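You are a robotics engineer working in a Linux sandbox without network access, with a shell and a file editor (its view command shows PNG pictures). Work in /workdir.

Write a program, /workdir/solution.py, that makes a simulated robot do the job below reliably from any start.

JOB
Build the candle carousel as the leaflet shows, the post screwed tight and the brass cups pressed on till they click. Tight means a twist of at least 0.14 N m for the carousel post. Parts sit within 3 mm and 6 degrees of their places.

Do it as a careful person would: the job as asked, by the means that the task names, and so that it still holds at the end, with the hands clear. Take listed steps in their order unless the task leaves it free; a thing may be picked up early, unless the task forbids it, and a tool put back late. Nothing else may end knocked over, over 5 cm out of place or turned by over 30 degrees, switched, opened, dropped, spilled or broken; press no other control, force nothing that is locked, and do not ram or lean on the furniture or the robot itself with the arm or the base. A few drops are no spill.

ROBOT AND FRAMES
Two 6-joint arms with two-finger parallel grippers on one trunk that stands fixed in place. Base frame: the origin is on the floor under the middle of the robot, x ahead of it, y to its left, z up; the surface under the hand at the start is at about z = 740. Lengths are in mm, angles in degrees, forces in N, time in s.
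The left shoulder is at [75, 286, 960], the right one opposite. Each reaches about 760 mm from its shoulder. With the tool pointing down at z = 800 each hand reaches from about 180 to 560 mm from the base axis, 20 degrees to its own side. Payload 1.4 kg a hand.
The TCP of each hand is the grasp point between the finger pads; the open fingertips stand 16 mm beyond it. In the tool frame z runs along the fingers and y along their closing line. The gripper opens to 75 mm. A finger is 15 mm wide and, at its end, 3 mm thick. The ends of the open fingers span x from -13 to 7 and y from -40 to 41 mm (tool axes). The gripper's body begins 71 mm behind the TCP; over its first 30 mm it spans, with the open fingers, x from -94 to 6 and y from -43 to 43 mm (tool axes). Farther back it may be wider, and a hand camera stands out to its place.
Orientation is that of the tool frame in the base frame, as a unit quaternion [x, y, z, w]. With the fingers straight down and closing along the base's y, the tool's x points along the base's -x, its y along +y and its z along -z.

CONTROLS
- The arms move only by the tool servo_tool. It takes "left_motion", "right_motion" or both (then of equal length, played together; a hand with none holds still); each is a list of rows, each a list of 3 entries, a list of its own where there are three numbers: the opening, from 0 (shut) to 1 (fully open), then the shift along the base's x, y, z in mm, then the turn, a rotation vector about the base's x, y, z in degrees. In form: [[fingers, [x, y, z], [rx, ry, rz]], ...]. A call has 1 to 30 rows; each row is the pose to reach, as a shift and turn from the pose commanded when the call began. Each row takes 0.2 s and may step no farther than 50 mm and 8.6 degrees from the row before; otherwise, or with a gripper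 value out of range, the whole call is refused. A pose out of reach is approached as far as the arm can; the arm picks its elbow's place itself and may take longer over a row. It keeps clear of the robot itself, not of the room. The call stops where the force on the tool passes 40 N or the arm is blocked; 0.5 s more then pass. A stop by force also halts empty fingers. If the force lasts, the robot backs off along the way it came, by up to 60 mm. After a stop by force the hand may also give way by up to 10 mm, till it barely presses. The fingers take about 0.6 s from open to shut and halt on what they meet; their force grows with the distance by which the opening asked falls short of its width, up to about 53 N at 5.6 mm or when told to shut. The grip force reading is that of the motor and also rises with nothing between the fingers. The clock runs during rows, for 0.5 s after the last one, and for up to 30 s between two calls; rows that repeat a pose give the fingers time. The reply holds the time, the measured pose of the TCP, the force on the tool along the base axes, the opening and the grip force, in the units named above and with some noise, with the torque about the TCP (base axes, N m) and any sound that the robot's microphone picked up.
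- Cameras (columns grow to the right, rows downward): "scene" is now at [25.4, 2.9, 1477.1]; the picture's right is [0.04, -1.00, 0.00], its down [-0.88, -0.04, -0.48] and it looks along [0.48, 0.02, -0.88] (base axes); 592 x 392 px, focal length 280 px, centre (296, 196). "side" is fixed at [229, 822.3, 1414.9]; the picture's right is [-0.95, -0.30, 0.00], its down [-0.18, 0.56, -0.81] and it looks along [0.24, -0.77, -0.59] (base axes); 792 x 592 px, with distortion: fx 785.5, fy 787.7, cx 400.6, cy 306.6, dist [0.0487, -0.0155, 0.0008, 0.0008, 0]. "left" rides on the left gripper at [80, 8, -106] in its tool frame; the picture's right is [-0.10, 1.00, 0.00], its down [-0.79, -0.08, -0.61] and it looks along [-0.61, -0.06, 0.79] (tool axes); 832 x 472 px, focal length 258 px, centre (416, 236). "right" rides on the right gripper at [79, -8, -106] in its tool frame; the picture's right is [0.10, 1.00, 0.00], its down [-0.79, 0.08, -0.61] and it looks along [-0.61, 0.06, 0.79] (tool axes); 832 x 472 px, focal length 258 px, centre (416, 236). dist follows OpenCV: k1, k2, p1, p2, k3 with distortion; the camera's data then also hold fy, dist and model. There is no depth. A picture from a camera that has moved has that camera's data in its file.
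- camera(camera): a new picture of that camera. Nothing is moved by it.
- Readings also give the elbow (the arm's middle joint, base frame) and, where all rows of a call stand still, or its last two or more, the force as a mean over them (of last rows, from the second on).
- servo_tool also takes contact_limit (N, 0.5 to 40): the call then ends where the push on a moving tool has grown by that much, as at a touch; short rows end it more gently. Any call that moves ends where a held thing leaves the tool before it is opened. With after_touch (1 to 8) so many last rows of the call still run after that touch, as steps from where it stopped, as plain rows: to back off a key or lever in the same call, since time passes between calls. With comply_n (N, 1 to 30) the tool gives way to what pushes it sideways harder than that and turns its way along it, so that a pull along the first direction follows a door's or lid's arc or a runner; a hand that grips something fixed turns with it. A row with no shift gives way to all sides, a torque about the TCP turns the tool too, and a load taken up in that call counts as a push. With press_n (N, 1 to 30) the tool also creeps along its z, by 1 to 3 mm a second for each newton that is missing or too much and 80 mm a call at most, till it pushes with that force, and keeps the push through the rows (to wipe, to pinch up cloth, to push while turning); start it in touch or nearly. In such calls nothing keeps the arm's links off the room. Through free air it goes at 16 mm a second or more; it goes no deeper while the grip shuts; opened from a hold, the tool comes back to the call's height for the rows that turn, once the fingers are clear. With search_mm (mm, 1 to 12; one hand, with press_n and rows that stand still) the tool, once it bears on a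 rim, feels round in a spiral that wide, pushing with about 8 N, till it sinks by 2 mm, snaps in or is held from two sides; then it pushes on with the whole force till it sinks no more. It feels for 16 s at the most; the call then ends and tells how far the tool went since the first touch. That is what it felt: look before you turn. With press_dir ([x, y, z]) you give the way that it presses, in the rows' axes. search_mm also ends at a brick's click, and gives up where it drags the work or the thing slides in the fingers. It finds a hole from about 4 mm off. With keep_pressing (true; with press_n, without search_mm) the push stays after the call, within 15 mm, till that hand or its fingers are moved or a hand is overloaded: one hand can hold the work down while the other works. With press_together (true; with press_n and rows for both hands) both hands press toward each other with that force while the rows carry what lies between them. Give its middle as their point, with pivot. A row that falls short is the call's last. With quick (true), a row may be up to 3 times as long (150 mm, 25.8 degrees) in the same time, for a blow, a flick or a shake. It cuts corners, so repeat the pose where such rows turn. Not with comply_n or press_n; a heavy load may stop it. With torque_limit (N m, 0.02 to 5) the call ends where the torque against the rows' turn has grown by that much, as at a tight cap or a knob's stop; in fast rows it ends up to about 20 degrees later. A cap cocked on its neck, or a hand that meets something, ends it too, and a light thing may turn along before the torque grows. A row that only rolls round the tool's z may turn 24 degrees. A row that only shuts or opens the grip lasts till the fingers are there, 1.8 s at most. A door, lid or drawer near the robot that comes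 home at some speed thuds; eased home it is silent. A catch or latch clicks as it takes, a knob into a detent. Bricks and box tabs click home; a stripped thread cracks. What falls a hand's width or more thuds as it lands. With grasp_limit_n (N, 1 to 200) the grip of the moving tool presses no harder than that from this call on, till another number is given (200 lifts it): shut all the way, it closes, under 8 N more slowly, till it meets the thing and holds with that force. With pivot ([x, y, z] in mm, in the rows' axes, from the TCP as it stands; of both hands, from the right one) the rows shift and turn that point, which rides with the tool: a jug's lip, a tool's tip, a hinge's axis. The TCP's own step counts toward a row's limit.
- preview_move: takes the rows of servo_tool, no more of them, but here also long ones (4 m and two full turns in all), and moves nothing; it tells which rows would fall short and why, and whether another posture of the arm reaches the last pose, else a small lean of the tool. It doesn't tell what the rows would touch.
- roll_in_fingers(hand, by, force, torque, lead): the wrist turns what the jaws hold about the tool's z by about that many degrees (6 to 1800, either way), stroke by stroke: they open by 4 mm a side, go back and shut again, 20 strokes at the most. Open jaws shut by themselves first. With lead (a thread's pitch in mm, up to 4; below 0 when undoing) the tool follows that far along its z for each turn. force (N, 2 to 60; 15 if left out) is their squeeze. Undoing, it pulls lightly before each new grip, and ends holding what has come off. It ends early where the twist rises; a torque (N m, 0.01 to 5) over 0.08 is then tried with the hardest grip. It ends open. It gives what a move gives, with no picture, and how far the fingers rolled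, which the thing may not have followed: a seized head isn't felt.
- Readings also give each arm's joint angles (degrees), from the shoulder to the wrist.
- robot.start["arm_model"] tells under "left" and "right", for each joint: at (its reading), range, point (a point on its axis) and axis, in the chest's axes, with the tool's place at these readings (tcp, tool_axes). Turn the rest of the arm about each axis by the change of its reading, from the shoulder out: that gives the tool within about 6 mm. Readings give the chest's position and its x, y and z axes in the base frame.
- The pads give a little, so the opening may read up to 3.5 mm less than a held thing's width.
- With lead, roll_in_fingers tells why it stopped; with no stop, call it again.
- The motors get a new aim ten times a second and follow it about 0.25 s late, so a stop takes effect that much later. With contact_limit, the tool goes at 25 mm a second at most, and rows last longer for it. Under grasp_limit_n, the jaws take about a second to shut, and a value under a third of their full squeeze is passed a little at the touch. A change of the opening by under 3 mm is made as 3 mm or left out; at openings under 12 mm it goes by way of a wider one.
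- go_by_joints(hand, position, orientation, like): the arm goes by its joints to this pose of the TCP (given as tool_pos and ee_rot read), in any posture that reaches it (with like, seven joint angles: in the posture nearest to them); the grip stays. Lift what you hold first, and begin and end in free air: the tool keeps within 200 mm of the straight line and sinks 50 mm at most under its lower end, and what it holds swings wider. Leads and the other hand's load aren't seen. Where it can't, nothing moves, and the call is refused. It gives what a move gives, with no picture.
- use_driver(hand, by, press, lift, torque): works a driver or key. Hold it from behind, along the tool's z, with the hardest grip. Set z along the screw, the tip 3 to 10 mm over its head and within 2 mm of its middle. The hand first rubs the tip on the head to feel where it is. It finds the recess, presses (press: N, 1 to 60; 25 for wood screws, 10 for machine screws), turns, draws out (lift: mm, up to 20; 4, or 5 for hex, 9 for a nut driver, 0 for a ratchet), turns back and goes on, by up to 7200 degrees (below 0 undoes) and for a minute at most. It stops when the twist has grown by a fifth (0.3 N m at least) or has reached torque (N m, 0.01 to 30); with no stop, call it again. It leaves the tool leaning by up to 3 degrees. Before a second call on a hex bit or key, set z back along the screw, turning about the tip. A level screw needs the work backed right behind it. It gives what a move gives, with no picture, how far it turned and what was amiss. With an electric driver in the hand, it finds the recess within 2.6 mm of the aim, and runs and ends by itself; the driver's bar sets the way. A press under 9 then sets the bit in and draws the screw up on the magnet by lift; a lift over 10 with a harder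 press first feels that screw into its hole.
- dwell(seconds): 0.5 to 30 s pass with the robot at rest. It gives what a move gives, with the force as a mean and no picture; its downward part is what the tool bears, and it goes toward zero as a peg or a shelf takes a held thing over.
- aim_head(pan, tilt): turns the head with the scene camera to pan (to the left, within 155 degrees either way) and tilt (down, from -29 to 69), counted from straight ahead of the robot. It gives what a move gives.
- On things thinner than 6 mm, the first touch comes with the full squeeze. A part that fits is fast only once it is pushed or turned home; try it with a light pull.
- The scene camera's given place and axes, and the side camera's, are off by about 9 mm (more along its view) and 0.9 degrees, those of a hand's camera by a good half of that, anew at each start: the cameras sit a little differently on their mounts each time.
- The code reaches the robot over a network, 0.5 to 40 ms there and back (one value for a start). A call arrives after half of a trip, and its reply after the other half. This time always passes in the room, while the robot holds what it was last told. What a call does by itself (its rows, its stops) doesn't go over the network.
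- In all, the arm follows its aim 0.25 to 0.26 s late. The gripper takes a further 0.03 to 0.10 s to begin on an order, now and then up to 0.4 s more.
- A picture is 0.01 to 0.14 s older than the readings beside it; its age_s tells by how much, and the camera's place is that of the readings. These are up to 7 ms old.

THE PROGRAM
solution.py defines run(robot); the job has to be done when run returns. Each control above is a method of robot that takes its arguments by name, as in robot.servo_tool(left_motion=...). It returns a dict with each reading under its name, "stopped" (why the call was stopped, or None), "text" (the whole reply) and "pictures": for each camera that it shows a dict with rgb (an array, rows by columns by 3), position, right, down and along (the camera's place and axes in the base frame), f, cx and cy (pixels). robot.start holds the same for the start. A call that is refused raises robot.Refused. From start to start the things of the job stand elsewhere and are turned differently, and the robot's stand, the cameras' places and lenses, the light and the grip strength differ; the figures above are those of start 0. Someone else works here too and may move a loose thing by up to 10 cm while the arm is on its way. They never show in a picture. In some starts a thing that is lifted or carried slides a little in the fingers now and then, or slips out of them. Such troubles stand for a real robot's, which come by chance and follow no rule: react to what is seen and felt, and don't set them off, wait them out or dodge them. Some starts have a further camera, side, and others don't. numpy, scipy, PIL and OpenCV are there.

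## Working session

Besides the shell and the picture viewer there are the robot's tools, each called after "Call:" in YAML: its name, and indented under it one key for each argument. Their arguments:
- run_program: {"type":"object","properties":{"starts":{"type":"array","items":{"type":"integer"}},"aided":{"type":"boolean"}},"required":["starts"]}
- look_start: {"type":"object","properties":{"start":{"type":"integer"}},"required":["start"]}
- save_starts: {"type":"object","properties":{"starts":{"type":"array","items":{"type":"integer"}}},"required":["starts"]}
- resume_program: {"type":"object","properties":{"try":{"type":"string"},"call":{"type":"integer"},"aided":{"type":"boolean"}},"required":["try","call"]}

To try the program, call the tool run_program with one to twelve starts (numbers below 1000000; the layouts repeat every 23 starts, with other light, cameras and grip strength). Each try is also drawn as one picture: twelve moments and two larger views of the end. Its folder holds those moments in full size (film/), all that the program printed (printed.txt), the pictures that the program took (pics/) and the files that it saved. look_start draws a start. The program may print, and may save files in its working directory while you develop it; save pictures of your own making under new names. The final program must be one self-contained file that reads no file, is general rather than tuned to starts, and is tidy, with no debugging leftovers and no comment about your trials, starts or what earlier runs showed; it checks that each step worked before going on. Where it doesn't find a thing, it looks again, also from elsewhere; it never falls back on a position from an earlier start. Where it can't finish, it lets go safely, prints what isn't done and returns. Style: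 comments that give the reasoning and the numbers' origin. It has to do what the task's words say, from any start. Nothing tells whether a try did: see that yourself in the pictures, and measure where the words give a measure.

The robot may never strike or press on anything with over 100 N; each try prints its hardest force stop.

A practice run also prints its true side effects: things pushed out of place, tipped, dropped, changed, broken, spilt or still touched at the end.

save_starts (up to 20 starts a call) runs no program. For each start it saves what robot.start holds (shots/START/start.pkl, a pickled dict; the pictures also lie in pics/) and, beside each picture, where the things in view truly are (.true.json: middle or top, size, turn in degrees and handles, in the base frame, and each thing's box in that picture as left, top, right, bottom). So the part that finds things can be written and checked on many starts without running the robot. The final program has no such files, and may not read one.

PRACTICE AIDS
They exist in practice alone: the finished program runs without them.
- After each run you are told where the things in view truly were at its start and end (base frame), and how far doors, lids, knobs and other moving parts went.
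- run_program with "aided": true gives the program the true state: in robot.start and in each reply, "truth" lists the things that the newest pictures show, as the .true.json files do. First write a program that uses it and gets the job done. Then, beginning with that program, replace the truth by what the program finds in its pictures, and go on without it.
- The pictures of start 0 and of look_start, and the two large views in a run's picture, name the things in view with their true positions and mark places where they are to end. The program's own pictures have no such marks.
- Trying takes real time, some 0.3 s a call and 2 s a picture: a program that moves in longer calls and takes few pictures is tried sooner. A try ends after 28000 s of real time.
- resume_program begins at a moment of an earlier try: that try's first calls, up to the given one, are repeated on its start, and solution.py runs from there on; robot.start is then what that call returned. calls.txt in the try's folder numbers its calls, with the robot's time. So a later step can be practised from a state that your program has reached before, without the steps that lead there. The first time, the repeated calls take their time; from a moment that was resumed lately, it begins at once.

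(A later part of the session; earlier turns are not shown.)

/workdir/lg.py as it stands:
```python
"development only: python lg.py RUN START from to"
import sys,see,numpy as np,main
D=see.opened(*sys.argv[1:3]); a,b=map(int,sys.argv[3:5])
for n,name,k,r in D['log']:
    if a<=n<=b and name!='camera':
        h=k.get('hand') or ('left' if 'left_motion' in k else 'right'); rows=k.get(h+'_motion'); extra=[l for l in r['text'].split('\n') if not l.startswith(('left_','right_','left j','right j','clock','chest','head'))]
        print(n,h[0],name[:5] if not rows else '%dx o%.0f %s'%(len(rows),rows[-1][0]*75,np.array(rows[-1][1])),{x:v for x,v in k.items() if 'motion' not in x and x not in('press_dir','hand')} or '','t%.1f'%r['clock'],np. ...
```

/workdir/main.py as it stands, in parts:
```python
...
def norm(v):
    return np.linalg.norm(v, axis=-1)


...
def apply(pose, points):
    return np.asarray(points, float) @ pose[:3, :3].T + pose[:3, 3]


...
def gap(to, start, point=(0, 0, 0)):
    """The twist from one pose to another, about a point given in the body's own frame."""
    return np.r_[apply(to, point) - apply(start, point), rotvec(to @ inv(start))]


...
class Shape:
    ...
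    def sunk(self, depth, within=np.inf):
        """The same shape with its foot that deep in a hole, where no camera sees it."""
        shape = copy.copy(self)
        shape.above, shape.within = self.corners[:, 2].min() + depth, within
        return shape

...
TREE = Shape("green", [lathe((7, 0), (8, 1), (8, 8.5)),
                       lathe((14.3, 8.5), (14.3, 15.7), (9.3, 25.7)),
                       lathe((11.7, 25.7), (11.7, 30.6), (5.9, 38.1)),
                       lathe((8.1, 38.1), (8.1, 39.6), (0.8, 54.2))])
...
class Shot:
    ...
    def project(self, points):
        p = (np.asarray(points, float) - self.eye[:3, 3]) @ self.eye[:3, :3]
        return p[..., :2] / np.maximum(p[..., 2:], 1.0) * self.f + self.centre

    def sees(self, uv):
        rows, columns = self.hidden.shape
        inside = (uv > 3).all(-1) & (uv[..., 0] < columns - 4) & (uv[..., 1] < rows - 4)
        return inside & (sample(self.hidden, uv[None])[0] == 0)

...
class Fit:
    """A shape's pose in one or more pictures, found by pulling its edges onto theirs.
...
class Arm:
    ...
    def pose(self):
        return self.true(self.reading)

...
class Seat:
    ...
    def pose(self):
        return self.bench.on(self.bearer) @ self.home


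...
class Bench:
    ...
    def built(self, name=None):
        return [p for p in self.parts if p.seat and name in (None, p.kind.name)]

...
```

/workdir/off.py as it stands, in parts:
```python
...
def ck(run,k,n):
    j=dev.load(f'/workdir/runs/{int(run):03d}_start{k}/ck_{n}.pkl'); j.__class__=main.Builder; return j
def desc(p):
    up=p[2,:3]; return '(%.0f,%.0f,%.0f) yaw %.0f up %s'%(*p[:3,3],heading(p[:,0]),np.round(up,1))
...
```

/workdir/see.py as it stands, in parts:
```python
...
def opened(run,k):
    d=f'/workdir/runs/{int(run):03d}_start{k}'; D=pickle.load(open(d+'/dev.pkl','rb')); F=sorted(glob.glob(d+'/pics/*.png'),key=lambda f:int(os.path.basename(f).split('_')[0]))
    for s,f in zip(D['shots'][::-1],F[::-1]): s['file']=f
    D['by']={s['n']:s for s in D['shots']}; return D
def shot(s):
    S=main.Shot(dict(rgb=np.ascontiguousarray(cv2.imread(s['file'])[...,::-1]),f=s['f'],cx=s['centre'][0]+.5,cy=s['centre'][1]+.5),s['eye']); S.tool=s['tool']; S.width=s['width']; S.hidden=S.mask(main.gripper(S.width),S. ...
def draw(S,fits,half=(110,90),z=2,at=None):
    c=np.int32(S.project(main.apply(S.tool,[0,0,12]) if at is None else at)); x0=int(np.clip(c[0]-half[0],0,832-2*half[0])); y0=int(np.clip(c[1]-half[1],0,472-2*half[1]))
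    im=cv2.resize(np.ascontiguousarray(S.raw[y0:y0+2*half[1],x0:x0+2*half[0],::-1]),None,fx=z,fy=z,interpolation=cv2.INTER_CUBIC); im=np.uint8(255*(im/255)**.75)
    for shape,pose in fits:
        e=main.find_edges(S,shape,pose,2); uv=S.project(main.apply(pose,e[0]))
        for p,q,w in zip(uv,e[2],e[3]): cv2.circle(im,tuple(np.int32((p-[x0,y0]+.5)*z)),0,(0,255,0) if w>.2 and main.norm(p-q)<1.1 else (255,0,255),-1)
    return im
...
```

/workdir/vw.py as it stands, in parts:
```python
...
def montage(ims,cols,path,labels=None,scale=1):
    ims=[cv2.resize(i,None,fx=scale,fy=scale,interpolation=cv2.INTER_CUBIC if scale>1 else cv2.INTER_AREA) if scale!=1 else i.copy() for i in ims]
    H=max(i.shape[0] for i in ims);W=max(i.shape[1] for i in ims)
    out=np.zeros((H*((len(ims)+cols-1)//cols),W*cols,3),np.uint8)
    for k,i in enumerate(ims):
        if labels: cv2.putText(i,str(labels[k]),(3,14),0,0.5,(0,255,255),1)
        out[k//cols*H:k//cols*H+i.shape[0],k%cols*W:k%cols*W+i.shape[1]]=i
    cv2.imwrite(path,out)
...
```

```bash
cd /workdir && cat runs/044_start44/trace.txt | cut -c1-420; cat runs/044_start44/printed.txt
```

```text
50 stock [498.7  46.2] po1 tr4 cu4 ca4 hu1 va6 []
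50 post r 6 =4.4 1s w18.4 -0.1,0.6,32.7' 2.9,1.4,23.7' [ -0.0,1.0,4.3 1.4,2.4,0.4 1.4,0.6,0.5' ] 1.4,0.6,0.5 1.4,0.6,0.5 1.4,0.6,0.5 chk [-0.2 -0.2  0.2] 0.97
71 screw [-35.9   1.7   2. ]
159 screw [1.7 0.1 1.4]
173 tree r 3 =2.9 3s w27.6 0.0,-5.7,41.7' 1.2,0.4,16.6' [ 0.7,0.4,6.5 -0.3,0.2,5.6 -0.6,-0.5,2.8 -0.0,0.6,2.9' ] -0.0,0.6,2.9 0.4,0.3,0.4 0.4,0.3,0.4 P1 1 0.4,0.3,0.4 chk [ 0.3  0.2 -0.1] 0.94
195 tree r 3 =3.8 2s w28.1 1.5,-0.4,44.6' -0.7,0.6,15.9' [ 0.1,-0.1,5.6 -0.6,0.8,5.5 0.1,-0.6,5.1 0.0,1.1,5.4' -0.2,-1.1,2.4 -0.6,0.1,2.3' ] -0.6,0.1,2.3 -0.6,-1.0,-0.7 -0.6,-1.0,-0.7 P1 1 -0.6,-1.0,-0.7 chk [ 0.4 -0.2  0. ] 0.90
218 tree r 5 >4.8 4s w27.8
233 tree l 3 =2.7 2s w28.1 -0.0,2.6,45.5' 0.6,0.3,17.7' [ -0.5,1.9,3.1 -0.5,2.2,2.5 -0.8,0.3,3.5' -0.7,0.5,4.4 -0.4,0.1,4.3' 0.7,-0.3,3.2 1.0,-0.5,2.9 -0.3,-0.1,3.3' -1.7,-0.1,3.6 -0.4,-0.0,3.3' -0.5,0.1,2.6 -0.3,-0.1,3.4' 0.1,0.0,3.5 0.2,-0.2,3.5 ] 0.2,-0.2,3.5 -0.8,0.4,3.7 -2.6,1.7,21.9' 1.0,1.2,16.4' [ -0.8,0.5,5.5 -0.9,0.3,5.7 -0.4,0.3,5.8 -0.5,0.2,6.3' 1.2,-0.4,6.7 -1.3,1.4,3.7 -1.7,0.5,3.6 -1.1,0.4,3.3' -0.8,-0
312 tree l 26 >8.8 2s w26.7
330 tree l 3 =3.8 0s w27.8 -18.5,10.5,20.1' -0.4,0.9,15.7' [ 0.6,-0.9,5.8 0.3,-0.4,4.0 -0.7,-0.5,3.1 -0.5,0.1,3.1' -0.5,-0.0,0.3 -0.2,0.1,0.8' ] -0.2,0.1,0.8 -0.2,0.1,0.8 -0.2,0.1,0.8 chk [0.7 0.2 0.1] 0.90
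354 cup l 4 =2.2 2s w23.7 -18.2,11.3,22.3' -0.8,1.8,14.1' [ -0.4,0.1,6.5 -1.9,-0.4,5.1 -1.8,0.2,3.7 -1.4,1.2,4.4' -1.8,-0.7,3.2 -1.6,0.6,3.6' ] P5 23 -3.1,0.7,-2.5 chk [ 1.2 -1.1  0.5] 0.84
382 cup r 4 =2.2 2s w23.5 -1.6,-2.7,40.3' 0.3,-1.5,16.4' [ -0.5,0.5,5.3 -0.4,0.4,4.3 0.7,-0.9,3.0 -0.4,-0.1,2.8' ] P7 28 -6.5,0.9,-9.8 chk [1.7 0.3 0. ] 0.86
410 cup l 5 =2.3 1s w23.2 -2.1,-0.4,42.9' -3.5,0.4,13.3' [ 0.2,-0.9,6.5 0.2,-1.1,6.7 0.4,-0.7,6.8 -0.3,-0.7,7.0' 0.1,-0.2,6.8 -0.1,2.6,5.8 -1.0,-0.2,5.4 -0.3,1.9,6.0' 0.7,0.9,6.3 -0.7,1.7,3.8 -0.8,0.6,2.5 -1.1,1.4,2.2' ] P6 24 -6.6,4.4,-8.6 chk [ 0.4 -0.   0.5] 0.91
447 cup l 6 =4.9 3s w23.7 -1.5,0.0,39.9' -0.2,1.6,14.0' [ 1.0,-0.2,6.0 1.2,-0.4,6.1 1.0,-0.4,6.3 0.8,0.2,5.6' 0.5,0.3,5.9 -1.8,3.5,4.0 -1.2,1.6,3.3 -2.0,2.5,3.1' ] P6! 2 -0.6,1.5,0.2 -0.3,1.5,0.3 -13.6,9.0,14.4' 0.3,-3.8,17.4' [ 0.4,-1.7,6.7 0.7,-1.6,6.8 0.2,-0.6,7.2 -2.1,1.0,8.0' -1.7,1.1,7.4 -0.9,0.8,7.3 0.2,-2.3,7.0 0.7,-1.6,8.0' 2.0,-0.9,8.2 1.7,-1.4,8.4 0.8,-2.5,8.6 ] 0.8,-2.5,8.6 2.1,-3.3,10.4 -1.9,-1.3,20.1' 2
508 candle r 4 =2.2 7s w13.1 -0.2,-2.8,49.1' 0.3,-0.1,18.6' [ 1.3,1.1,10.2 1.4,0.4,6.6 1.1,0.6,6.6' ] 1.1,0.6,6.6 0.7,1.1,3.0 1.4,1.0,-2.3 1.4,1.0,-2.3 P2 0 1.4,1.0,-2.3 chk [0.1 0.1 0. ] 0.93
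531 candle r 4 =2.3 3s w13.1 -2.0,0.5,49.5' 0.4,1.5,21.1' [ -0.9,1.9,10.4 -0.8,1.2,8.6 -0.8,1.7,4.6 0.1,0.8,4.6' ] 0.1,0.8,4.6 -0.5,1.2,-1.5 -0.5,1.2,-1.5 P1 3 -0.5,1.2,-1.5 chk [-0.1  0.   0.2] 0.89
556 candle r 27 >4.3 7s w13.1
574 candle l 4 =2.1 3s w13.1 -0.1,-2.2,49.6' 0.7,-2.0,17.6' [ 2.0,-0.6,10.0 1.8,-1.0,7.8 1.8,-1.0,2.9 1.0,-0.5,3.4' ] 1.0,-0.5,3.4 1.3,-0.8,-0.8 1.3,-0.8,-0.8 P1 0 1.3,-0.8,-0.8 chk [0.  0.3 0.1] 0.92
598 candle r 5 >4.3 5s w12.9
618 candle l 5 =2.1 1s w12.9 -1.2,-0.4,39.0' 1.1,-1.6,27.5' [ 3.0,-2.1,11.8 2.1,-1.1,8.5 2.5,-2.6,5.6 4.5,-2.8,4.8' ] 4.5,-2.8,4.8 4.9,-1.2,-2.7 4.9,-1.2,-2.7 P1 1 4.9,-1.2,-2.7 chk [-0.3  0.1  0.1] 0.84
641 hub l 5 =2.1 0s w55.2 0.4,2.8,52.7' -0.2,-1.4,30.5' [ 1.1,-1.4,16.7 0.8,-0.6,12.2 0.9,-1.2,5.5 0.3,-0.7,4.7' ] 0.3,-0.7,4.7 1.3,-0.7,0.7 1.3,-0.7,0.7 P1 0 1.3,-0.7,0.7 chk [-0.1  0.1  0.2] 0.87
663 vane l 4 =3.9 4s w9.2 0.4,3.2,45.3' 1.1,-0.5,20.1' [ -0.2,-0.1,11.7 -1.2,0.5,11.8' 0.1,0.3,11.8 -1.3,0.1,13.3' -1.1,-0.8,13.6 -0.9,-0.1,13.0' 0.1,-0.2,13.2 -0.8,-0.4,13.2' -1.0,0.9,12.5 -1.2,0.6,12.3' 0.2,-0.3,12.7 -0.9,0.3,12.8' 0.4,-1.0,13.6 0.0,-0.9,13.6' -1.1,1.2,11.9 -1.3,0.7,12.0' -1.2,0.9,9.1 ] -1.2,0.9,9.1 -1.2,1.0,9.8 -0.6,0.2,34.0' -1.1,-2.0,20.8' [ -1.5,0.8,6.1 -1.4,1.0,6.0' ] -1.4,1.0,6.0 -0.5,0.5,1.2
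704 vane l 4 =4.1 1s w9.2 -2.2,3.6,44.6' 0.3,-0.1,16.9' [ 0.1,-0.4,9.4 0.1,-0.3,10.0' 1.6,-1.1,7.8 0.3,-0.1,8.4' 0.3,0.2,2.1 0.0,-0.1,1.8' ] 0.0,-0.1,1.8 0.0,-0.1,1.8 0.0,-0.1,1.8 chk [0.4 0.8 0.4] 0.97
727 vane l 15 >9.5 7s w11.3
743 vane l 5 =6.8 11s w9.2 -1.1,-2.5,45.2' -0.4,-1.4,16.0' [ -1.2,-0.8,11.2 -1.3,-1.4,12.5' -1.4,-0.8,12.8 -0.8,-0.9,12.8' -1.0,-0.4,10.7 -1.4,-1.2,10.4' -1.3,-0.9,9.2 -1.4,-1.4,9.4' -1.8,-1.7,6.1 -1.6,-1.5,6.3' ] -1.6,-1.5,6.3 -1.4,-0.9,1.6 -1.4,-0.9,1.6 P1 1 -1.4,-0.9,1.6 chk [ 0.5 -0.5  0.6] 0.94
771 vane l 9 =11.6 13s w9.2 2.6,0.7,43.4' -0.5,-0.4,20.8' [ -0.8,-0.2,9.2 -1.2,-0.5,9.7' -0.7,0.2,3.7 -1.6,-0.1,3.6' ] -1.6,-0.1,3.6 -1.7,-0.4,0.8 -1.7,-0.4,0.8 P1 0 -1.7,-0.4,0.8 chk [0.4 0.6 0.1] 0.96
795 vane l 15 >6.7 12s w11.3
813 vane l 2 =5.6 17s w9.2 -5.2,3.1,44.3' 16.3,-19.0,23.3' [ -10.7,8.5,11.7 -9.7,9.4,13.0' -2.4,3.6,13.6 -3.9,5.2,13.5' 0.8,0.4,8.1 0.1,0.7,7.4' ] 0.1,0.7,7.4 0.8,-0.2,0.6 0.8,-0.2,0.6 P1 1 0.8,-0.2,0.6 chk [ 1.4 -0.  -1.2] 0.94
839 vane l 16 >17.3 9s w11.0
856 vane r 15 >14.3 11s w11.3
873 vane l 9 =11.5 12s w9.2 -0.1,0.1,42.8' 0.2,1.4,24.0' [ 1.0,0.4,9.3 -0.0,1.4,9.6' 0.6,0.3,4.2 -0.3,1.4,3.8' ] -0.3,1.4,3.8 0.8,0.6,0.2 0.8,0.6,0.2 P1 1 0.8,0.6,0.2 chk [ 0.2  0.5 -0.3] 0.98
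929 stock [463.3  46.9] po0 tr0 cu0 ca0 hu0 va0 []
built [1, 4, 4, 4, 1, 6]
```

View /workdir/runs/044_start44/film.png

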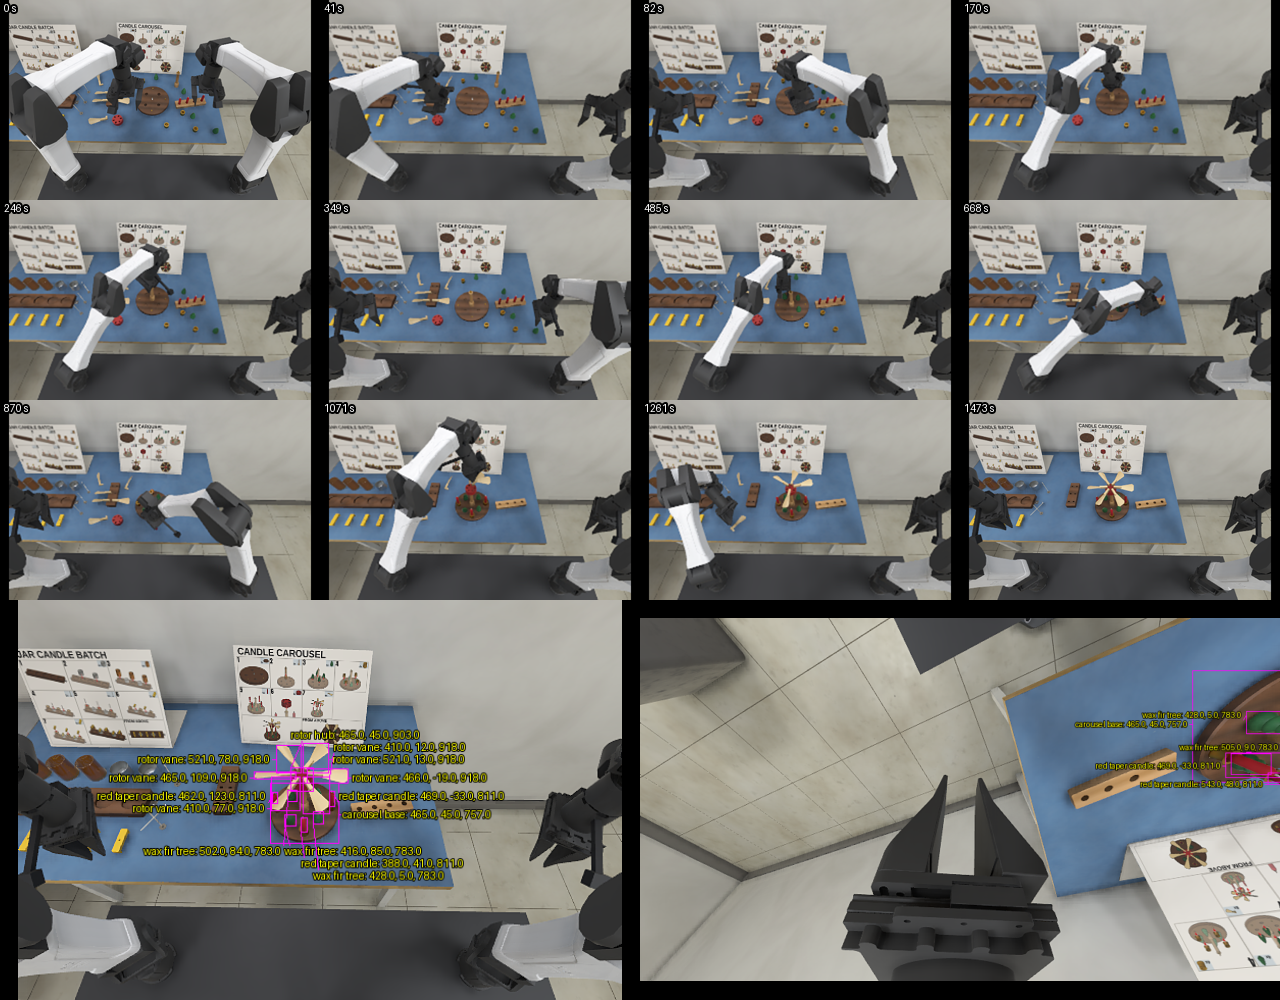

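```bash
cd /workdir && grep "^233 " runs/044_start44/trace.txt; grep "^447 " runs/044_start44/trace.txt;  python lg.py 44 44 233 312 120 | cut -c1-200
```

```text
233 tree l 3 =2.7 2s w28.1 -0.0,2.6,45.5' 0.6,0.3,17.7' [ -0.5,1.9,3.1 -0.5,2.2,2.5 -0.8,0.3,3.5' -0.7,0.5,4.4 -0.4,0.1,4.3' 0.7,-0.3,3.2 1.0,-0.5,2.9 -0.3,-0.1,3.3' -1.7,-0.1,3.6 -0.4,-0.0,3.3' -0.5,0.1,2.6 -0.3,-0.1,3.4' 0.1,0.0,3.5 0.2,-0.2,3.5 ] 0.2,-0.2,3.5 -0.8,0.4,3.7 -2.6,1.7,21.9' 1.0,1.2,16.4' [ -0.8,0.5,5.5 -0.9,0.3,5.7 -0.4,0.3,5.8 -0.5,0.2,6.3' 1.2,-0.4,6.7 -1.3,1.4,3.7 -1.7,0.5,3.6 -1.1,0.4,3.3' -0.8,-0.4,3.5 0.3,0.6,3.0 -0.3,-0.0,3.2' -2.1,-1.7,3.0 ] -2.1,-1.7,3.0 -1.5,-1.1,3.3 -2.9,1.0,22.4' 0.5,-0.2,21.2' [ 0.9,-0.0,6.9 0.8,-0.2,4.0 0.7,1.5,3.3 -0.4,-0.1,3.2' -0.5,-0.6,2.9 -0.2,-0.0,3.1' 0.3,0.8,3.1 -0.0,-0.1,3.3 -0.2,-0.0,3.1' 0.5,-0.1,3.0 0.3,-0.6,2.8 -0.3,-0.0,3.1' -0.9,-0.9,3.1 ] -0.9,-0.9,3.1 -1.0,-1.0,3.6 -2.1,0.7,23.9' -8.7,3.8,10.1' [ 9.1,-5.0,3.5 8.2,-4.5,2.4 -0.2,-0.3,2.8' ] -0.2,-0.3,2.8 -0.5,-0.2,2.4 -0.8,-0.1,2.2 -0.8,-0.1,1.8 P3 11 -0.8,-0.1,1.8 chk [ 0.9 -0.2  0.1] 0.91
447 cup l 6 =4.9 3s w23.7 -1.5,0.0,39.9' -0.2,1.6,14.0' [ 1.0,-0.2,6.0 1.2,-0.4,6.1 1.0,-0.4,6.3 0.8,0.2,5.6' 0.5,0.3,5.9 -1.8,3.5,4.0 -1.2,1.6,3.3 -2.0,2.5,3.1' ] P6! 2 -0.6,1.5,0.2 -0.3,1.5,0.3 -13.6,9.0,14.4' 0.3,-3.8,17.4' [ 0.4,-1.7,6.7 0.7,-1.6,6.8 0.2,-0.6,7.2 -2.1,1.0,8.0' -1.7,1.1,7.4 -0.9,0.8,7.3 0.2,-2.3,7.0 0.7,-1.6,8.0' 2.0,-0.9,8.2 1.7,-1.4,8.4 0.8,-2.5,8.6 ] 0.8,-2.5,8.6 2.1,-3.3,10.4 -1.9,-1.3,20.1' 2.9,-2.0,17.7' [ -2.5,1.2,3.9 -2.3,1.3,2.8 -2.3,3.0,2.5' ] P4 21 -7.8,4.3,-4.2 chk [-0.7  1.1  0.4] 0.75
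233 r 5x o38 [ 0.6 -0.1 39.8]  t430.5 [318.9  31.4 809.2] F [ 0.3  0.6 -1.4] Mz -0.03 w 38.9 
234 r 23x o38 [ -90.9 -463.8  167. ]  t436.7 [ 230.7 -430.7  980.4] F [ 3.7 -1.1  1.4] Mz 0.0 w 38.9 
235 l 18x o42 [  86.4 -421.2 -133.3]  t441.0 [317.5   8.7 847.1] F [-4.   3.4  0. ] Mz -0.02 w 42.6 
237 l 2x o42 [  1.9   2.  -15.1]  t442.0 [319.2   8.2 832.9] F [-2.1  1.9  1.8] Mz -0.01 w 42.6 
238 l 5x o42 [ -1.2   1.5 -49.7] {'contact_limit': 20} t444.5 [316.4  10.4 781.7] F [-1.7  3.   1.1] Mz 0.01 w 42.6 
240 l 2x o42 [ 1.6 -0.8  1.7]  t445.4 [318.9  10.3 782.2] F [-0.9  1.1  0.2] Mz 0.0 w 42.6 
241 l 5x o42 [ -0.7  -1.5 -12.4] {'contact_limit': 20} t447.0 [319.6   8.1 771.6] F [-0.5 -0.2  0.5] Mz 0.01 w 42.6 
242 l 2x o42 [-1.4  0.8 -1.5]  t447.9 [317.9   8.8 769.7] F [ 1.2 -0.3  1.1] Mz 0.01 w 42.6 
243 l 2x o0 [0. 0. 0.] {'grasp_limit_n': 30} t449.4 [317.8  10.4 767.2] F [ 0.6  0.2 -0.1] Mz 0.01 w 28.1 
244 l 3x o0 [ 0.3  0.4 30.1]  t450.5 [317.   12.2 792.8] F [ 0.7  0.9 -1. ] Mz 0.02 w 28.1 
245 l 18x o0 [179.2  72.1  27.4]  t454.8 [496.8  82.6 824. ] F [ 2.4 -1.6 -0.5] Mz 0.0 w 28.1 
247 l 5x o0 [  0.3  -2.5 -30.8]  t456.6 [497.8  78.  795.9] F [ 4.7 -2.9 -0.7] Mz -0.01 w 28.1 
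249 l 6x o0 [ -0.1  -0.7 -13.2]  t458.4 [496.6  79.7 781. ] F [ 2.9 -0.8  1.6] Mz 0.0 w 28.1 
250 l 3x o0 [-0.2  0.9 -6.5]  t459.5 [496.6  80.  780.4] F [ 0.6 -0.7  2.7] Mz 0.03 w 28.1 
252 l 3x o0 [2.2 0.8 2.7]  t460.9 [497.   80.2 781.6] F [-3.5  1.3  0.3] Mz 0.02 w 28.1 
254 l 3x o0 [1.7 0.  1.3]  t462.2 [498.   79.8 780.7] F [-3.6  1.6  1.1] Mz -0.01 w 28.1 
255 l 3x o0 [-1.4  0.2 -4.3]  t463.3 [498.3  79.6 780.5] F [ 3.6 -1.9  2.1] Mz -0.01 w 28.1 
257 l 3x o0 [-3.2  0.1  2.8]  t464.5 [496.9  79.7 781. ] F [ 2.8 -1.7  1.3] Mz 0.01 w 28.1 
259 l 3x o0 [ 0.3  0.1 -2.4]  t465.8 [496.9  80.  780.2] F [-3.9  0.4  1.5] Mz 0.0 w 28.1 
261 l 3x o0 [-0.1  2.5  2.4]  t467.0 [497.1  80.3 780.6] F [ 1.8 -0.6  1.3] Mz 0.09 w 28.1 
262 l 3x o0 [ 0.3 -1.  -2.7]  t468.1 [497.2  80.1 780.6] F [ 3.8 -2.6  2.3] Mz 0.03 w 28.1 
263 l 2x o0 [ 0.2 -1.1  5. ]  t469.0 [496.3  80.8 780.7] F [-3.6  0.7  0.3] Mz 0.0 w 28.1 
264 l 5x o0 [-0.9  0.6 23.3]  t470.5 [495.1  81.7 800.3] F [ 0.5  0.2 -0.3] Mz 0.0 w 28.1 
266 l 2x o0 [ 2.3 -1.9 -6.8]  t471.7 [498.3  79.7 794.3] F [ 3.9 -2.  -0.9] Mz 0.0 w 28.1 
268 l 6x o0 [ -0.5  -1.6 -11.9]  t473.5 [496.6  79.  783.6] F [ 2.  -0.7  0.9] Mz -0.02 w 28.1 
269 l 3x o0 [ 0.5 -0.3 -1. ]  t474.6 [496.5  78.8 783.7] F [-2.7  1.5 -0.1] Mz -0.02 w 28.1 
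270 l 3x o0 [ 2.  -0.2  0.2]  t475.7 [497.1  78.9 783.8] F [-4.1  2.  -0.6] Mz 0.03 w 28.1 
272 l 3x o0 [ 1.6 -0.7 -0. ]  t477.0 [498.8  78.4 784.1] F [-3.4  1.3 -1.6] Mz -0.03 w 28.1 
273 l 3x o0 [-4.4  3.   0.1]  t478.1 [496.3  80.1 781.1] F [-1.7  0.   0.1] Mz 0.01 w 28.1 
274 l 3x o0 [-0.4 -0.1 -5.8]  t479.2 [495.9  79.2 781.1] F [ 6.9 -3.2  0.9] Mz 0.0 w 28.1 
276 l 3x o0 [ 1.7 -1.9  3.3]  t480.5 [496.4  78.4 781.5] F [-8.3  4.8  0.1] Mz -0.05 w 28.1 
277 l 3x o0 [-1.1  0.1 -2.9]  t481.6 [497.5  79.4 781. ] F [ 7.6 -2.8  1.9] Mz 0.02 w 28.1 
279 l 3x o0 [-0.7 -1.7  2.7]  t483.0 [495.7  77.7 780.9] F [-5.2  3.   0.7] Mz -0.05 w 28.1 
280 l 1x o0 [-1.2  1.3  1.7]  t483.7 [496.3  78.4 781.2] F [ 1. -1.  1.] Mz 0.0 w 28.1 
281 l 5x o0 [-0.9  0.6 23.7]  t485.2 [494.3  79.9 800.8] F [ 2.3 -1.1 -0.4] Mz 0.06 w 28.1 
283 l 2x o0 [ 2.6 -1.1 -7.4]  t486.4 [497.8  78.  799. ] F [-4.2  1.3 -0.9] Mz 0.0 w 28.1 
285 l 6x o0 [  1.4  -0.3 -16.6]  t488.2 [498.1  78.  784.7] F [ 1.1 -1.3  0.7] Mz -0.03 w 28.1 
286 l 3x o0 [0.7 0.2 0.4]  t489.4 [498.   77.7 781.7] F [ 5.6 -2.9  0.1] Mz -0.02 w 28.1 
287 l 3x o0 [ 1.6  1.  -3. ]  t490.5 [498.   79.5 781. ] F [-3.2  0.8  0. ] Mz -0.01 w 28.1 
289 l 3x o0 [-1.5  0.2 -3.8]  t491.8 [497.9  78.9 780.8] F [ 1.5 -2.   2.3] Mz 0.02 w 28.1 
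291 l 3x o0 [2.2 1.3 2.9]  t493.0 [498.6  79.7 780.8] F [-4.7  1.   1.3] Mz 0.0 w 28.1 
292 l 3x o0 [-1.6 -0.4 -3.1]  t494.1 [498.2  78.8 781. ] F [ 3.9 -2.   1.9] Mz 0.02 w 28.1 
294 l 3x o0 [ 2.2 -1.5  3.4]  t495.4 [498.9  79.1 780.9] F [-4.   1.1  0.8] Mz 0.05 w 28.1 
295 l 3x o0 [-1.8  0.3 -3.3]  t496.5 [498.7  78.6 780.7] F [ 0.5 -0.7  2.8] Mz 0.03 w 28.1 
297 l 3x o0 [ 1.3 -1.9  2.9]  t497.7 [498.2  77.8 780.7] F [-3.3  1.1 -0.1] Mz -0.01 w 28.1 
298 l 2x o0 [-4.1  1.2  1.9]  t498.6 [498.1  77.7 781.2] F [ 3.3 -1.4  1. ] Mz 0.02 w 28.1 
299 l 5x o0 [-0.9  0.6 23.3]  t500.1 [496.7  78.8 802.2] F [-1.7  1.6 -0.1] Mz -0.02 w 28.1 
301 l 3x o0 [ -8.6   4.1 -19.2]  t501.5 [491.2  81.9 788. ] F [ 4.3 -1.9  2.8] Mz -0.03 w 28.1 
303 l 6x o0 [ 7.7 -3.6 -5.2]  t503.3 [508.1  73.7 782.1] F [-19.4   9.    5.1] Mz 0.03 w 28.1 
304 l 3x o0 [ 4.9 -2.4 -5.3]  t504.0 [507.3  74.2 780.9] F [-23.    9.8   6.2] Mz 0.03 w 28.1 left hand out of reach, approached as far as the arm can: row 1 (row 1: the arm can't take that pose from 
306 l 3x o0 [ 0.1 -0.1 -3.8]  t505.4 [507.   74.2 780.6] F [-25.5  11.5   5.9] Mz 0.0 w 28.1 
307 l 3x o0 [ 0.1 -0.1 -3.4]  t506.5 [506.7  74.3 780.4] F [-28.5  12.4   8.7] Mz 0.03 w 28.1 
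308 l 3x o0 [ 0.1 -0.1 -3.2]  t507.6 [506.7  74.3 780. ] F [-27.2  11.   11.2] Mz 0.01 w 28.1 
309 l 8x o0 [-13.6   5.4 -11.7]  t510.0 [500.1  76.9 778.6] F [ 2.2 -0.9  7.3] Mz 0.04 w 28.1 
310 l 2x o38 [0. 0. 0.] {'grasp_limit_n': 200} t511.1 [500.5  74.1 779.8] F [ 5.2 -2.2  6.5] Mz -0.07 w 37.7 
311 l 1x o38 [-0.1  0.1  0. ]  t511.8 [500.5  74.1 779.8] F [ 5.6 -2.2  7. ] Mz -0.03 w 37.7 
```

```bash
cd /workdir && python see.py 44 44 | awk '$1>=233 && $1<=312' | cut -c1-260; python see.py 44 44 242 244 248 252 306 311 h=70 z=2.5 c=3
```

```text
236 l as_planned TREE 0.88/58 [ 2.   2.   0.1  0.   0.  -0.3] TREE 0.98/58 [-1.  -0.9  0.  -0.   0.  -0.9]
239 l as_planned TREE 0.91/74 [-0.4  0.1  0.7 -0.1  0.1 -0.2]
246 l observe TREE 0.31/51 [ 2.1  0.9  1.7  0.2 -0.  -0. ] TREE 0.92/52 [ 2.2  0.2  5.7 -0.1 -2.  -0.1] TREE 0.90/51 [ 1.8  0.2  7.  -0.2 -3.1 -0.1] BASE 0.83/488 [ 1.4 -2.1 -0.3 -0.3  0.5  0.2] BASE 0.83/490 [ 1.5 -2.1 -0.3 -0.3  0.5  0.2]
248 l observe TREE 0.92/53 [-0.4 -0.   0.2 -0.   0.3 -0. ] BASE 0.83/564 [-0.2 -2.1  0.  -0.1  0.  -0.1]
251 l observe TREE 1.00/50 [ 0.4 -0.  -0.1  0.  -0.8 -0. ] BASE 0.45/601 [ 0.8  1.4 -0.5  0.4  0.  -0.1] BASE 0.79/580 [ 1.2  1.7 -0.9 -0.  -0.1  0.2]
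253 l observe TREE 0.98/51 [ 0.  -0.1 -0.   0.  -0.2 -0. ] BASE 0.81/622 [-0.4  0.4  0.3  0.1  0.1  0.1]
256 l observe TREE 1.00/51 [ 0.1 -0.1 -0.1 -0.  -0.4  0. ] BASE 0.81/599 [ 1.4 -0.4 -0.4 -0.  -0.1 -0. ]
258 l observe TREE 1.00/50 [ 0.  -0.  -0.   0.  -0.5 -0. ] BASE 0.81/593 [-1.2  0.1  0.4 -0.  -0.   0. ]
260 l observe TREE 1.00/51 [ 0.1 -0.   0.1 -0.1 -0.2 -0. ] BASE 0.82/595 [-0.4  0.3 -0.5  0.   0.1 -0. ]
265 l observe TREE 0.92/50 [-0.2  0.   0.   0.   0.2 -0. ] BASE 0.80/545 [ 0.2 -0.3  1.5  0.1  0.1 -0.1] BASE 0.81/545 [ 0.2 -0.4  1.5  0.1  0.1 -0.1]
267 l observe TREE 0.90/52 [-0.3  0.   0.1  0.   0.4 -0. ] BASE 0.84/597 [-0.5 -1.1 -0.5  0.1 -0.  -0.1]
271 l observe TREE 0.96/51 [-0.   0.  -0.   0.1 -0.1 -0. ] BASE 0.78/626 [ 0.6  0.1 -0.7 -0.  -0.1  0.1]
275 l observe TREE 0.96/50 [ 0.1  0.  -0.1  0.2 -0.4 -0. ] BASE 0.80/604 [-0.3  0.   0.4 -0.1 -0.1 -0. ]
278 l observe TREE 0.98/53 [ 0.2 -0.  -0.1  0.1 -0.7  0. ] BASE 0.80/614 [ 0.8  0.6 -0.1  0.   0.   0.1]
282 l observe TREE 0.92/50 [-0.2 -0.   0.   0.  -0.  -0. ] BASE 0.81/535 [-1.1 -0.5  0.9  0.   0.2 -0.1] BASE 0.81/535 [-1.1 -0.5  0.9  0.   0.2 -0.1]
284 l observe TREE 0.92/51 [-0.2  0.   0.1  0.1 -0.1 -0. ] BASE 0.81/545 [-0.1 -0.6 -0.7  0.1  0.1 -0.1]
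288 l observe TREE 0.96/54 [ 0.2 -0.1 -0.2 -0.  -0.8  0. ] BASE 0.41/634 [ 1.4  0.9  0.1  0.4 -0.2 -0.1] BASE 0.81/604 [ 1.7  1.2 -0.3 -0.1 -0.2  0.2]
290 l observe TREE 0.94/54 [ 0.2  0.1  0.   0.1 -0.4 -0. ] BASE 0.80/602 [ 0.  -0.5 -0.2 -0.1 -0.1 -0. ]
293 l observe TREE 0.94/54 [ 0.3 -0.  -0.2  0.  -0.9 -0. ] BASE 0.81/602 [ 0.1  0.3  0.2 -0.  -0.   0.1]
296 l observe TREE 0.96/52 [-0. -0. -0.  0.  0. -0.] BASE 0.80/604 [ 0.6 -0.4 -0.3  0.   0.  -0.1]
300 l observe TREE 0.96/51 [-0.1 -0.   0.1  0.1 -0.4  0. ] BASE 0.82/523 [-0.9 -0.8  1.4  0.1  0.2 -0.2] BASE 0.82/523 [-0.9 -0.8  1.4  0.1  0.2 -0.2]
302 l observe TREE 0.98/50 [ 0.1  0.  -0.2  0.2 -0.7 -0. ] BASE 0.80/565 [ 1.   0.5 -0.6 -0.1 -0.1  0.1]
305 l observe TREE 1.00/53 [ 0.1 -0.1  0.1  0.1 -0.2 -0. ] BASE 0.05/631 [ 0.5  0.5  0.4 -0.2 -0.   0.3] BASE 0.80/596 [ 7.5 -3.5 -0.1  0.2  0.5 -1.3]
312 l install BASE 0.20/661 [-4.6  2.4 -0.9  0.3 -0.1 -0.5] BASE 0.78/674 [-6.8  3.6 -1.7  0.  -0.2 -0.1] TREE 0.91/75 [-0.1 -0.3  0.9 -0.2  0.1  0.1]Traceback (most recent call last):
  File "/workdir/see.py", line 26, in <module>
    s=opened(A[0],k)['by'][int(a)]; last={f['shape']:f for f in s['fits']}; h=int(o.get('h',90))
      ~~~~~~~~~~~~~~~~~~~~^^^^^^^^
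KeyError: 242
```

```bash
cd /workdir && ls runs/044_start44/ck_* | sort -t_ -k3 -n | tr '\n' ' '; python - <<'E'
from off import *
for n in (195,218,312,354,508,641,931):
    j=ck(44,44,n); print(n,desc(j.base),[ (p.seat.number,desc(p.pose)[:14]) for p in j.built('tree')])
E
python - <<'E'
import see,cv2,numpy as np,main,vw
D=see.opened(44,44)
S=[s for s in D['shots'] if s['n']>895]
ims=[];lab=[]
from off import *
j=ck(44,44,931); t=[p for p in j.built('tree') if p.pose[0,3]<440 and p.pose[1,3]>60][0]
for s in S:
    sh=see.shot(s); uv=sh.project(apply(t.pose,[[0,0,25]]))
    if sh.sees(uv)[0]:
        ims.append(see.draw(sh,[(TREE,t.pose)],(45,45),4,apply(t.pose,[0,0,25]))); lab.append(str(s['n']))
vw.montage(ims,4,'v/a.png',lab)
E
```

```text
runs/044_start44/ck_50.pkl runs/044_start44/ck_71.pkl runs/044_start44/ck_159.pkl runs/044_start44/ck_173.pkl runs/044_start44/ck_195.pkl runs/044_start44/ck_218.pkl runs/044_start44/ck_233.pkl runs/044_start44/ck_312.pkl runs/044_start44/ck_330.pkl runs/044_start44/ck_354.pkl runs/044_start44/ck_382.pkl runs/044_start44/ck_410.pkl runs/044_start44/ck_447.pkl runs/044_start44/ck_508.pkl runs/044_start44/ck_531.pkl runs/044_start44/ck_556.pkl runs/044_start44/ck_574.pkl runs/044_start44/ck_598.pkl runs/044_start44/ck_618.pkl runs/044_start44/ck_641.pkl runs/044_start44/ck_663.pkl runs/044_start44/ck_704.pkl runs/044_start44/ck_727.pkl runs/044_start44/ck_743.pkl runs/044_start44/ck_771.pkl runs/044_start44/ck_795.pkl runs/044_start44/ck_813.pkl runs/044_start44/ck_839.pkl runs/044_start44/ck_856.pkl runs/044_start44/ck_873.pkl runs/044_start44/ck_929.pkl 195 (461,51,741) yaw 3 up [ 0. -0.  1.] [(3, '(502,16,756) y')]
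218 (461,50,741) yaw 3 up [0. 0. 1.] [(2, '(425,10,756) y'), (3, '(501,14,757) y')]
312 (466,46,739) yaw 2 up [-0. -0.  1.] [(2, '(429,7,754) ya'), (3, '(505,9,754) ya'), (0, '(503,85,754) y')]
354 (464,45,741) yaw 2 up [ 0. -0.  1.] [(2, '(427,6,756) ya'), (3, '(503,8,756) ya'), (0, '(501,85,756) y'), (1, '(424,82,756) y')]
508 (464,45,741) yaw 2 up [-0. -0.  1.] [(2, '(427,6,756) ya'), (3, '(503,9,756) ya'), (0, '(500,85,756) y'), (1, '(424,82,756) y')]
641 (465,46,741) yaw 2 up [ 0. -0.  1.] [(2, '(428,7,756) ya'), (3, '(505,10,756) y'), (0, '(502,86,756) y'), (1, '(425,83,756) y')]Traceback (most recent call last):
  File "<stdin>", line 3, in <module>
  File "/workdir/off.py", line 5, in ck
    j=dev.load(f'/workdir/runs/{int(run):03d}_start{k}/ck_{n}.pkl'); j.__class__=main.Builder; return j
  File "/workdir/dev.py", line 35, in load
    j=U(open(path,'rb')).load(); j.__dict__.setdefault('last',None); j.__dict__.setdefault('shifted',j.__dict__.get('slid',False)); [a.__dict__.setdefault('adrift',False) for a in j.arms]; [p.seat.__dict__.setdefault('bias',0) for p in j.parts if p.seat]; j.__dict__.setdefault('fallen',set()); j.refused=R.Refused if R else None
        ~~~~^^^^^^^^^^^
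FileNotFoundError: [Errno 2] No such file or directory: '/workdir/runs/044_start44/ck_931.pkl'
Traceback (most recent call last):
  File "<stdin>", line 6, in <module>
  File "/workdir/off.py", line 5, in ck
    j=dev.load(f'/workdir/runs/{int(run):03d}_start{k}/ck_{n}.pkl'); j.__class__=main.Builder; return j
  File "/workdir/dev.py", line 35, in load
    j=U(open(path,'rb')).load(); j.__dict__.setdefault('last',None); j.__dict__.setdefault('shifted',j.__dict__.get('slid',False)); [a.__dict__.setdefault('adrift',False) for a in j.arms]; [p.seat.__dict__.setdefault('bias',0) for p in j.parts if p.seat]; j.__dict__.setdefault('fallen',set()); j.refused=R.Refused if R else None
        ~~~~^^^^^^^^^^^
FileNotFoundError: [Errno 2] No such file or directory: '/workdir/runs/044_start44/ck_931.pkl'
```

View /workdir/v/a.png

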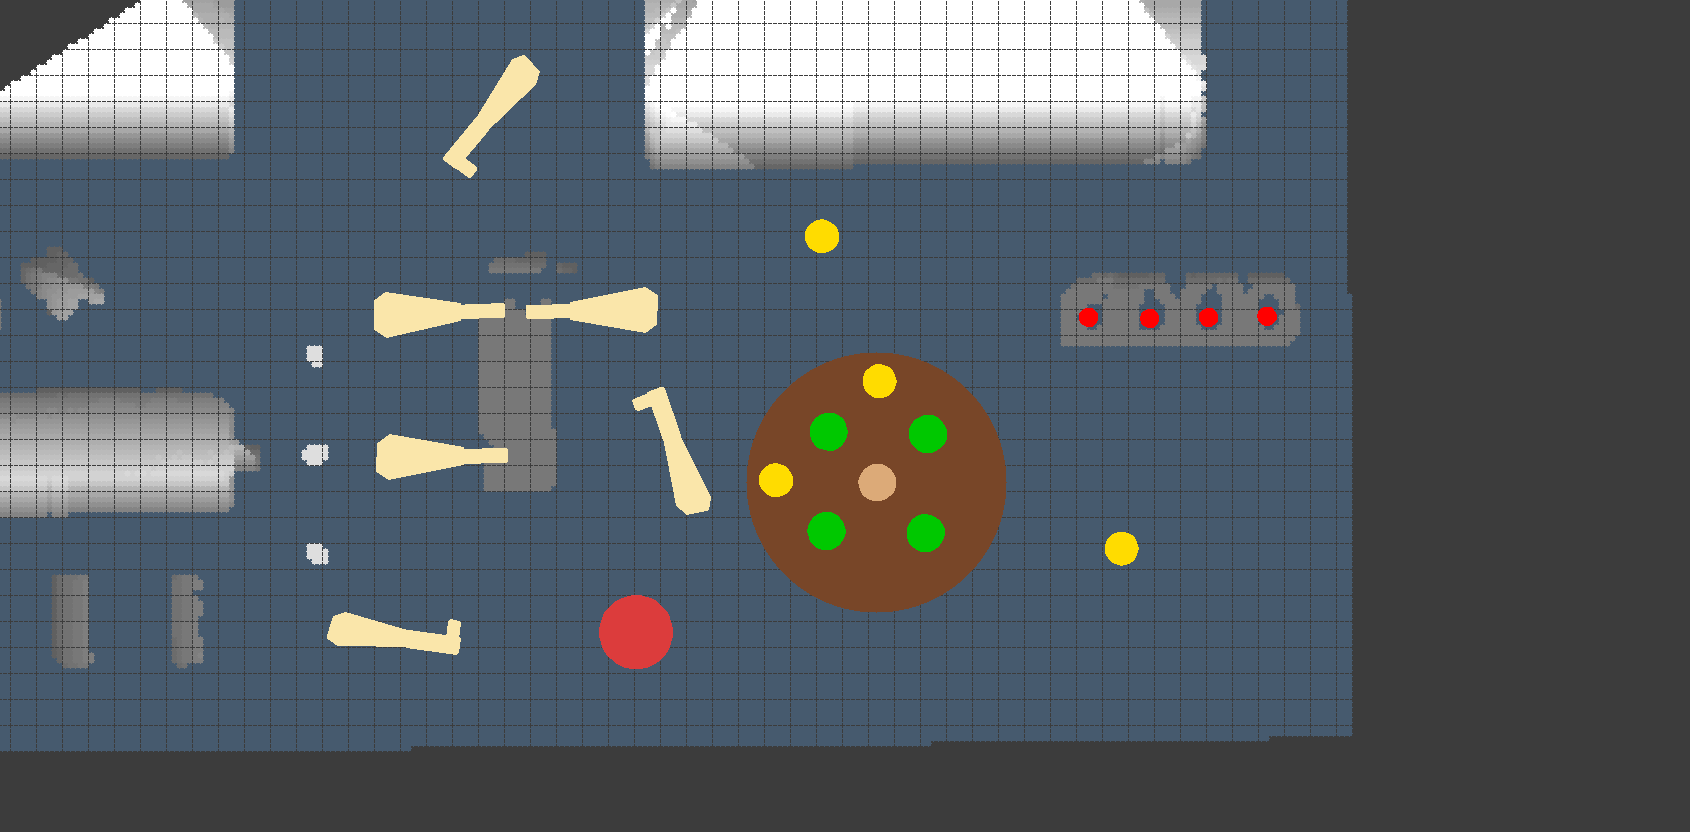

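```bash
cd /workdir && python - <<'E'
import see,cv2,numpy as np,main,vw
D=see.opened(44,44)
from off import *
j=ck(44,44,929); t=[p for p in j.built('tree') if p.pose[0,3]<440 and p.pose[1,3]>60][0]
S=[s for s in D['shots'] if s['n']>353]
ims=[];lab=[]
for s in S:
    sh=see.shot(s); uv=sh.project(apply(t.pose,[[0,0,25]]))
    if sh.sees(uv)[0] and norm(sh.eye[:3,3]-t.pose[:3,3])<330:
        f=Fit([sh],TREE.sunk(5),t.pose,[2,2,2,10,10,1],(8,5,3,2))
        print(s['n'],s['arm'][0],'%.2f/%d'%(f.share,f.count),gap(f.pose,t.pose)[:5],end=' ; ')
E
```

```text
354 l 0.91/67 [ 0.4 -1.2  0.7 -0.1  0. ] ; 356 l 0.76/101 [  2.6  -1.   -0.9  -9.5 -17.2] ; 359 l 0.30/109 [-3.4  3.3  0.6  3.5  4. ] ; 365 l 0.45/80 [-3.7  1.2 -0.3  0.2  2.5] ; 367 l 0.39/99 [-3.6  3.   0.4  7.6  2.7] ; 371 l 0.37/103 [-5.7  0.4  0.2 -1.2  8.8] ; 373 l 0.40/100 [-5.9 -1.1 -0.1 -2.6  8. ] ; 382 l 0.45/86 [-6.2  1.1  2.   2.9  7.8] ; 393 r 0.34/83 [-7.7  2.   1.3 -0.5  9.5] ; 395 r 0.31/96 [-7.   0.3  0.4 -1.6  4.9] ; 399 r 0.23/106 [-4.9  0.8  0.4  3.   2.5] ; 410 r 0.25/87 [-8.8  0.   2.6 -3.5 13.1] ; 460 l 0.93/74 [  4.5  -1.5  -1.7  -7.9 -18.9] ; 462 l 0.87/85 [  3.4  -2.2  -1.1  -6.2 -14.8] ; 466 l 0.77/82 [  3.   -2.1  -0.6  -6.  -14.3] ; 470 l 0.68/78 [  3.7  -2.2  -1.3  -5.6 -12.9] ; 479 l 0.85/79 [  5.   -2.5  -0.7  -5.7 -15.7] ; 481 l 0.79/85 [  5.1  -1.   -1.   -6.8 -18.3] ; 485 l 0.75/87 [  5.1  -1.   -0.7  -6.4 -15.5] ; 489 l 0.78/89 [  4.1  -2.   -1.8  -6.5 -15.3] ; 495 l 0.87/84 [  5.2  -1.4  -0.1  -7.  -18.5] ; 497 l 0.93/83 [  4.   -0.9  -0.1  -7.6 -19.4] ; 500 l 0.78/88 [  4.8  -1.8  -1.1  -6.1 -15.6] ; 508 l 0.92/71 [  4.7  -2.6  -1.2  -7.6 -19.3] ; 520 r 0.34/64 [-7.4  0.8  0.6 -1.8  8.5] ; 522 r 0.32/71 [-8.1 -0.6  1.4 -3.7  9.7] ; 525 r 0.30/73 [-8.  -0.6  1.4 -2.8 12.1] ; 531 r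 0.34/68 [-6.2  0.9  0.7 -1.   4.5] ; 545 r 0.46/48 [-5.4 -0.1  0.2 -2.2  6.6] ; 547 r 0.68/31 [-4.4 -1.  -0.3 -3.7  3.6] ; 556 r 0.58/36 [-5.6  0.9  0.2  0.2  6.8] ; 577 l 0.80/61 [  4.1  -1.2  -2.5  -2.9 -18.8] ; 580 l 0.37/87 [-2.4  0.4  1.  -0.7 -1.7] ; 587 l 0.77/61 [ -2.4  -4.3  -0.7 -17.3  -5.9] ; 589 l 0.63/70 [  0.3  -3.   -2.7 -12.  -12.4] ; 593 l 0.43/76 [-2.2 -0.1 -1.4  0.  -2.5] ; 598 l 0.70/61 [ -0.2  -4.3  -2.5 -16.   -9.1] ; 643 l 0.94/47 [  4.6  -4.8  -2.   -7.  -21.1] ; 654 l 1.00/27 [-3.7 -0.5 -1.2 -3.5 -2.2] ; 658 l 0.91/47 [ -3.3  -2.5  -0.9 -10.   -4.6] ; 786 l 0.43/51 [-6.  -0.5  0.  -2.4  9. ] ; 788 l 0.34/53 [-6.  -0.5 -0.  -2.   8.8] ; 790 l 0.27/55 [-5.5  1.  -0.1  1.2  8.1] ; 830 l 0.83/47 [  1.    2.8   2.4  -2.8 -14.5] ; 832 l 0.73/48 [-0.4  2.4  2.5 -3.5 -8.8] ; 834 l 0.80/49 [-0.8  2.1  2.2 -4.8 -7.7] ; 839 l 0.76/46 [  0.5   1.8   2.2  -4.  -10.1] ; 889 l 0.30/53 [-5.5  1.9  0.3  2.5  9.1] ; 891 l 0.21/53 [-5.1  1.4  0.4  2.2  8.2] ; 893 l 0.20/54 [-6.   1.3  0.5  1.9  9.5] ; 
```

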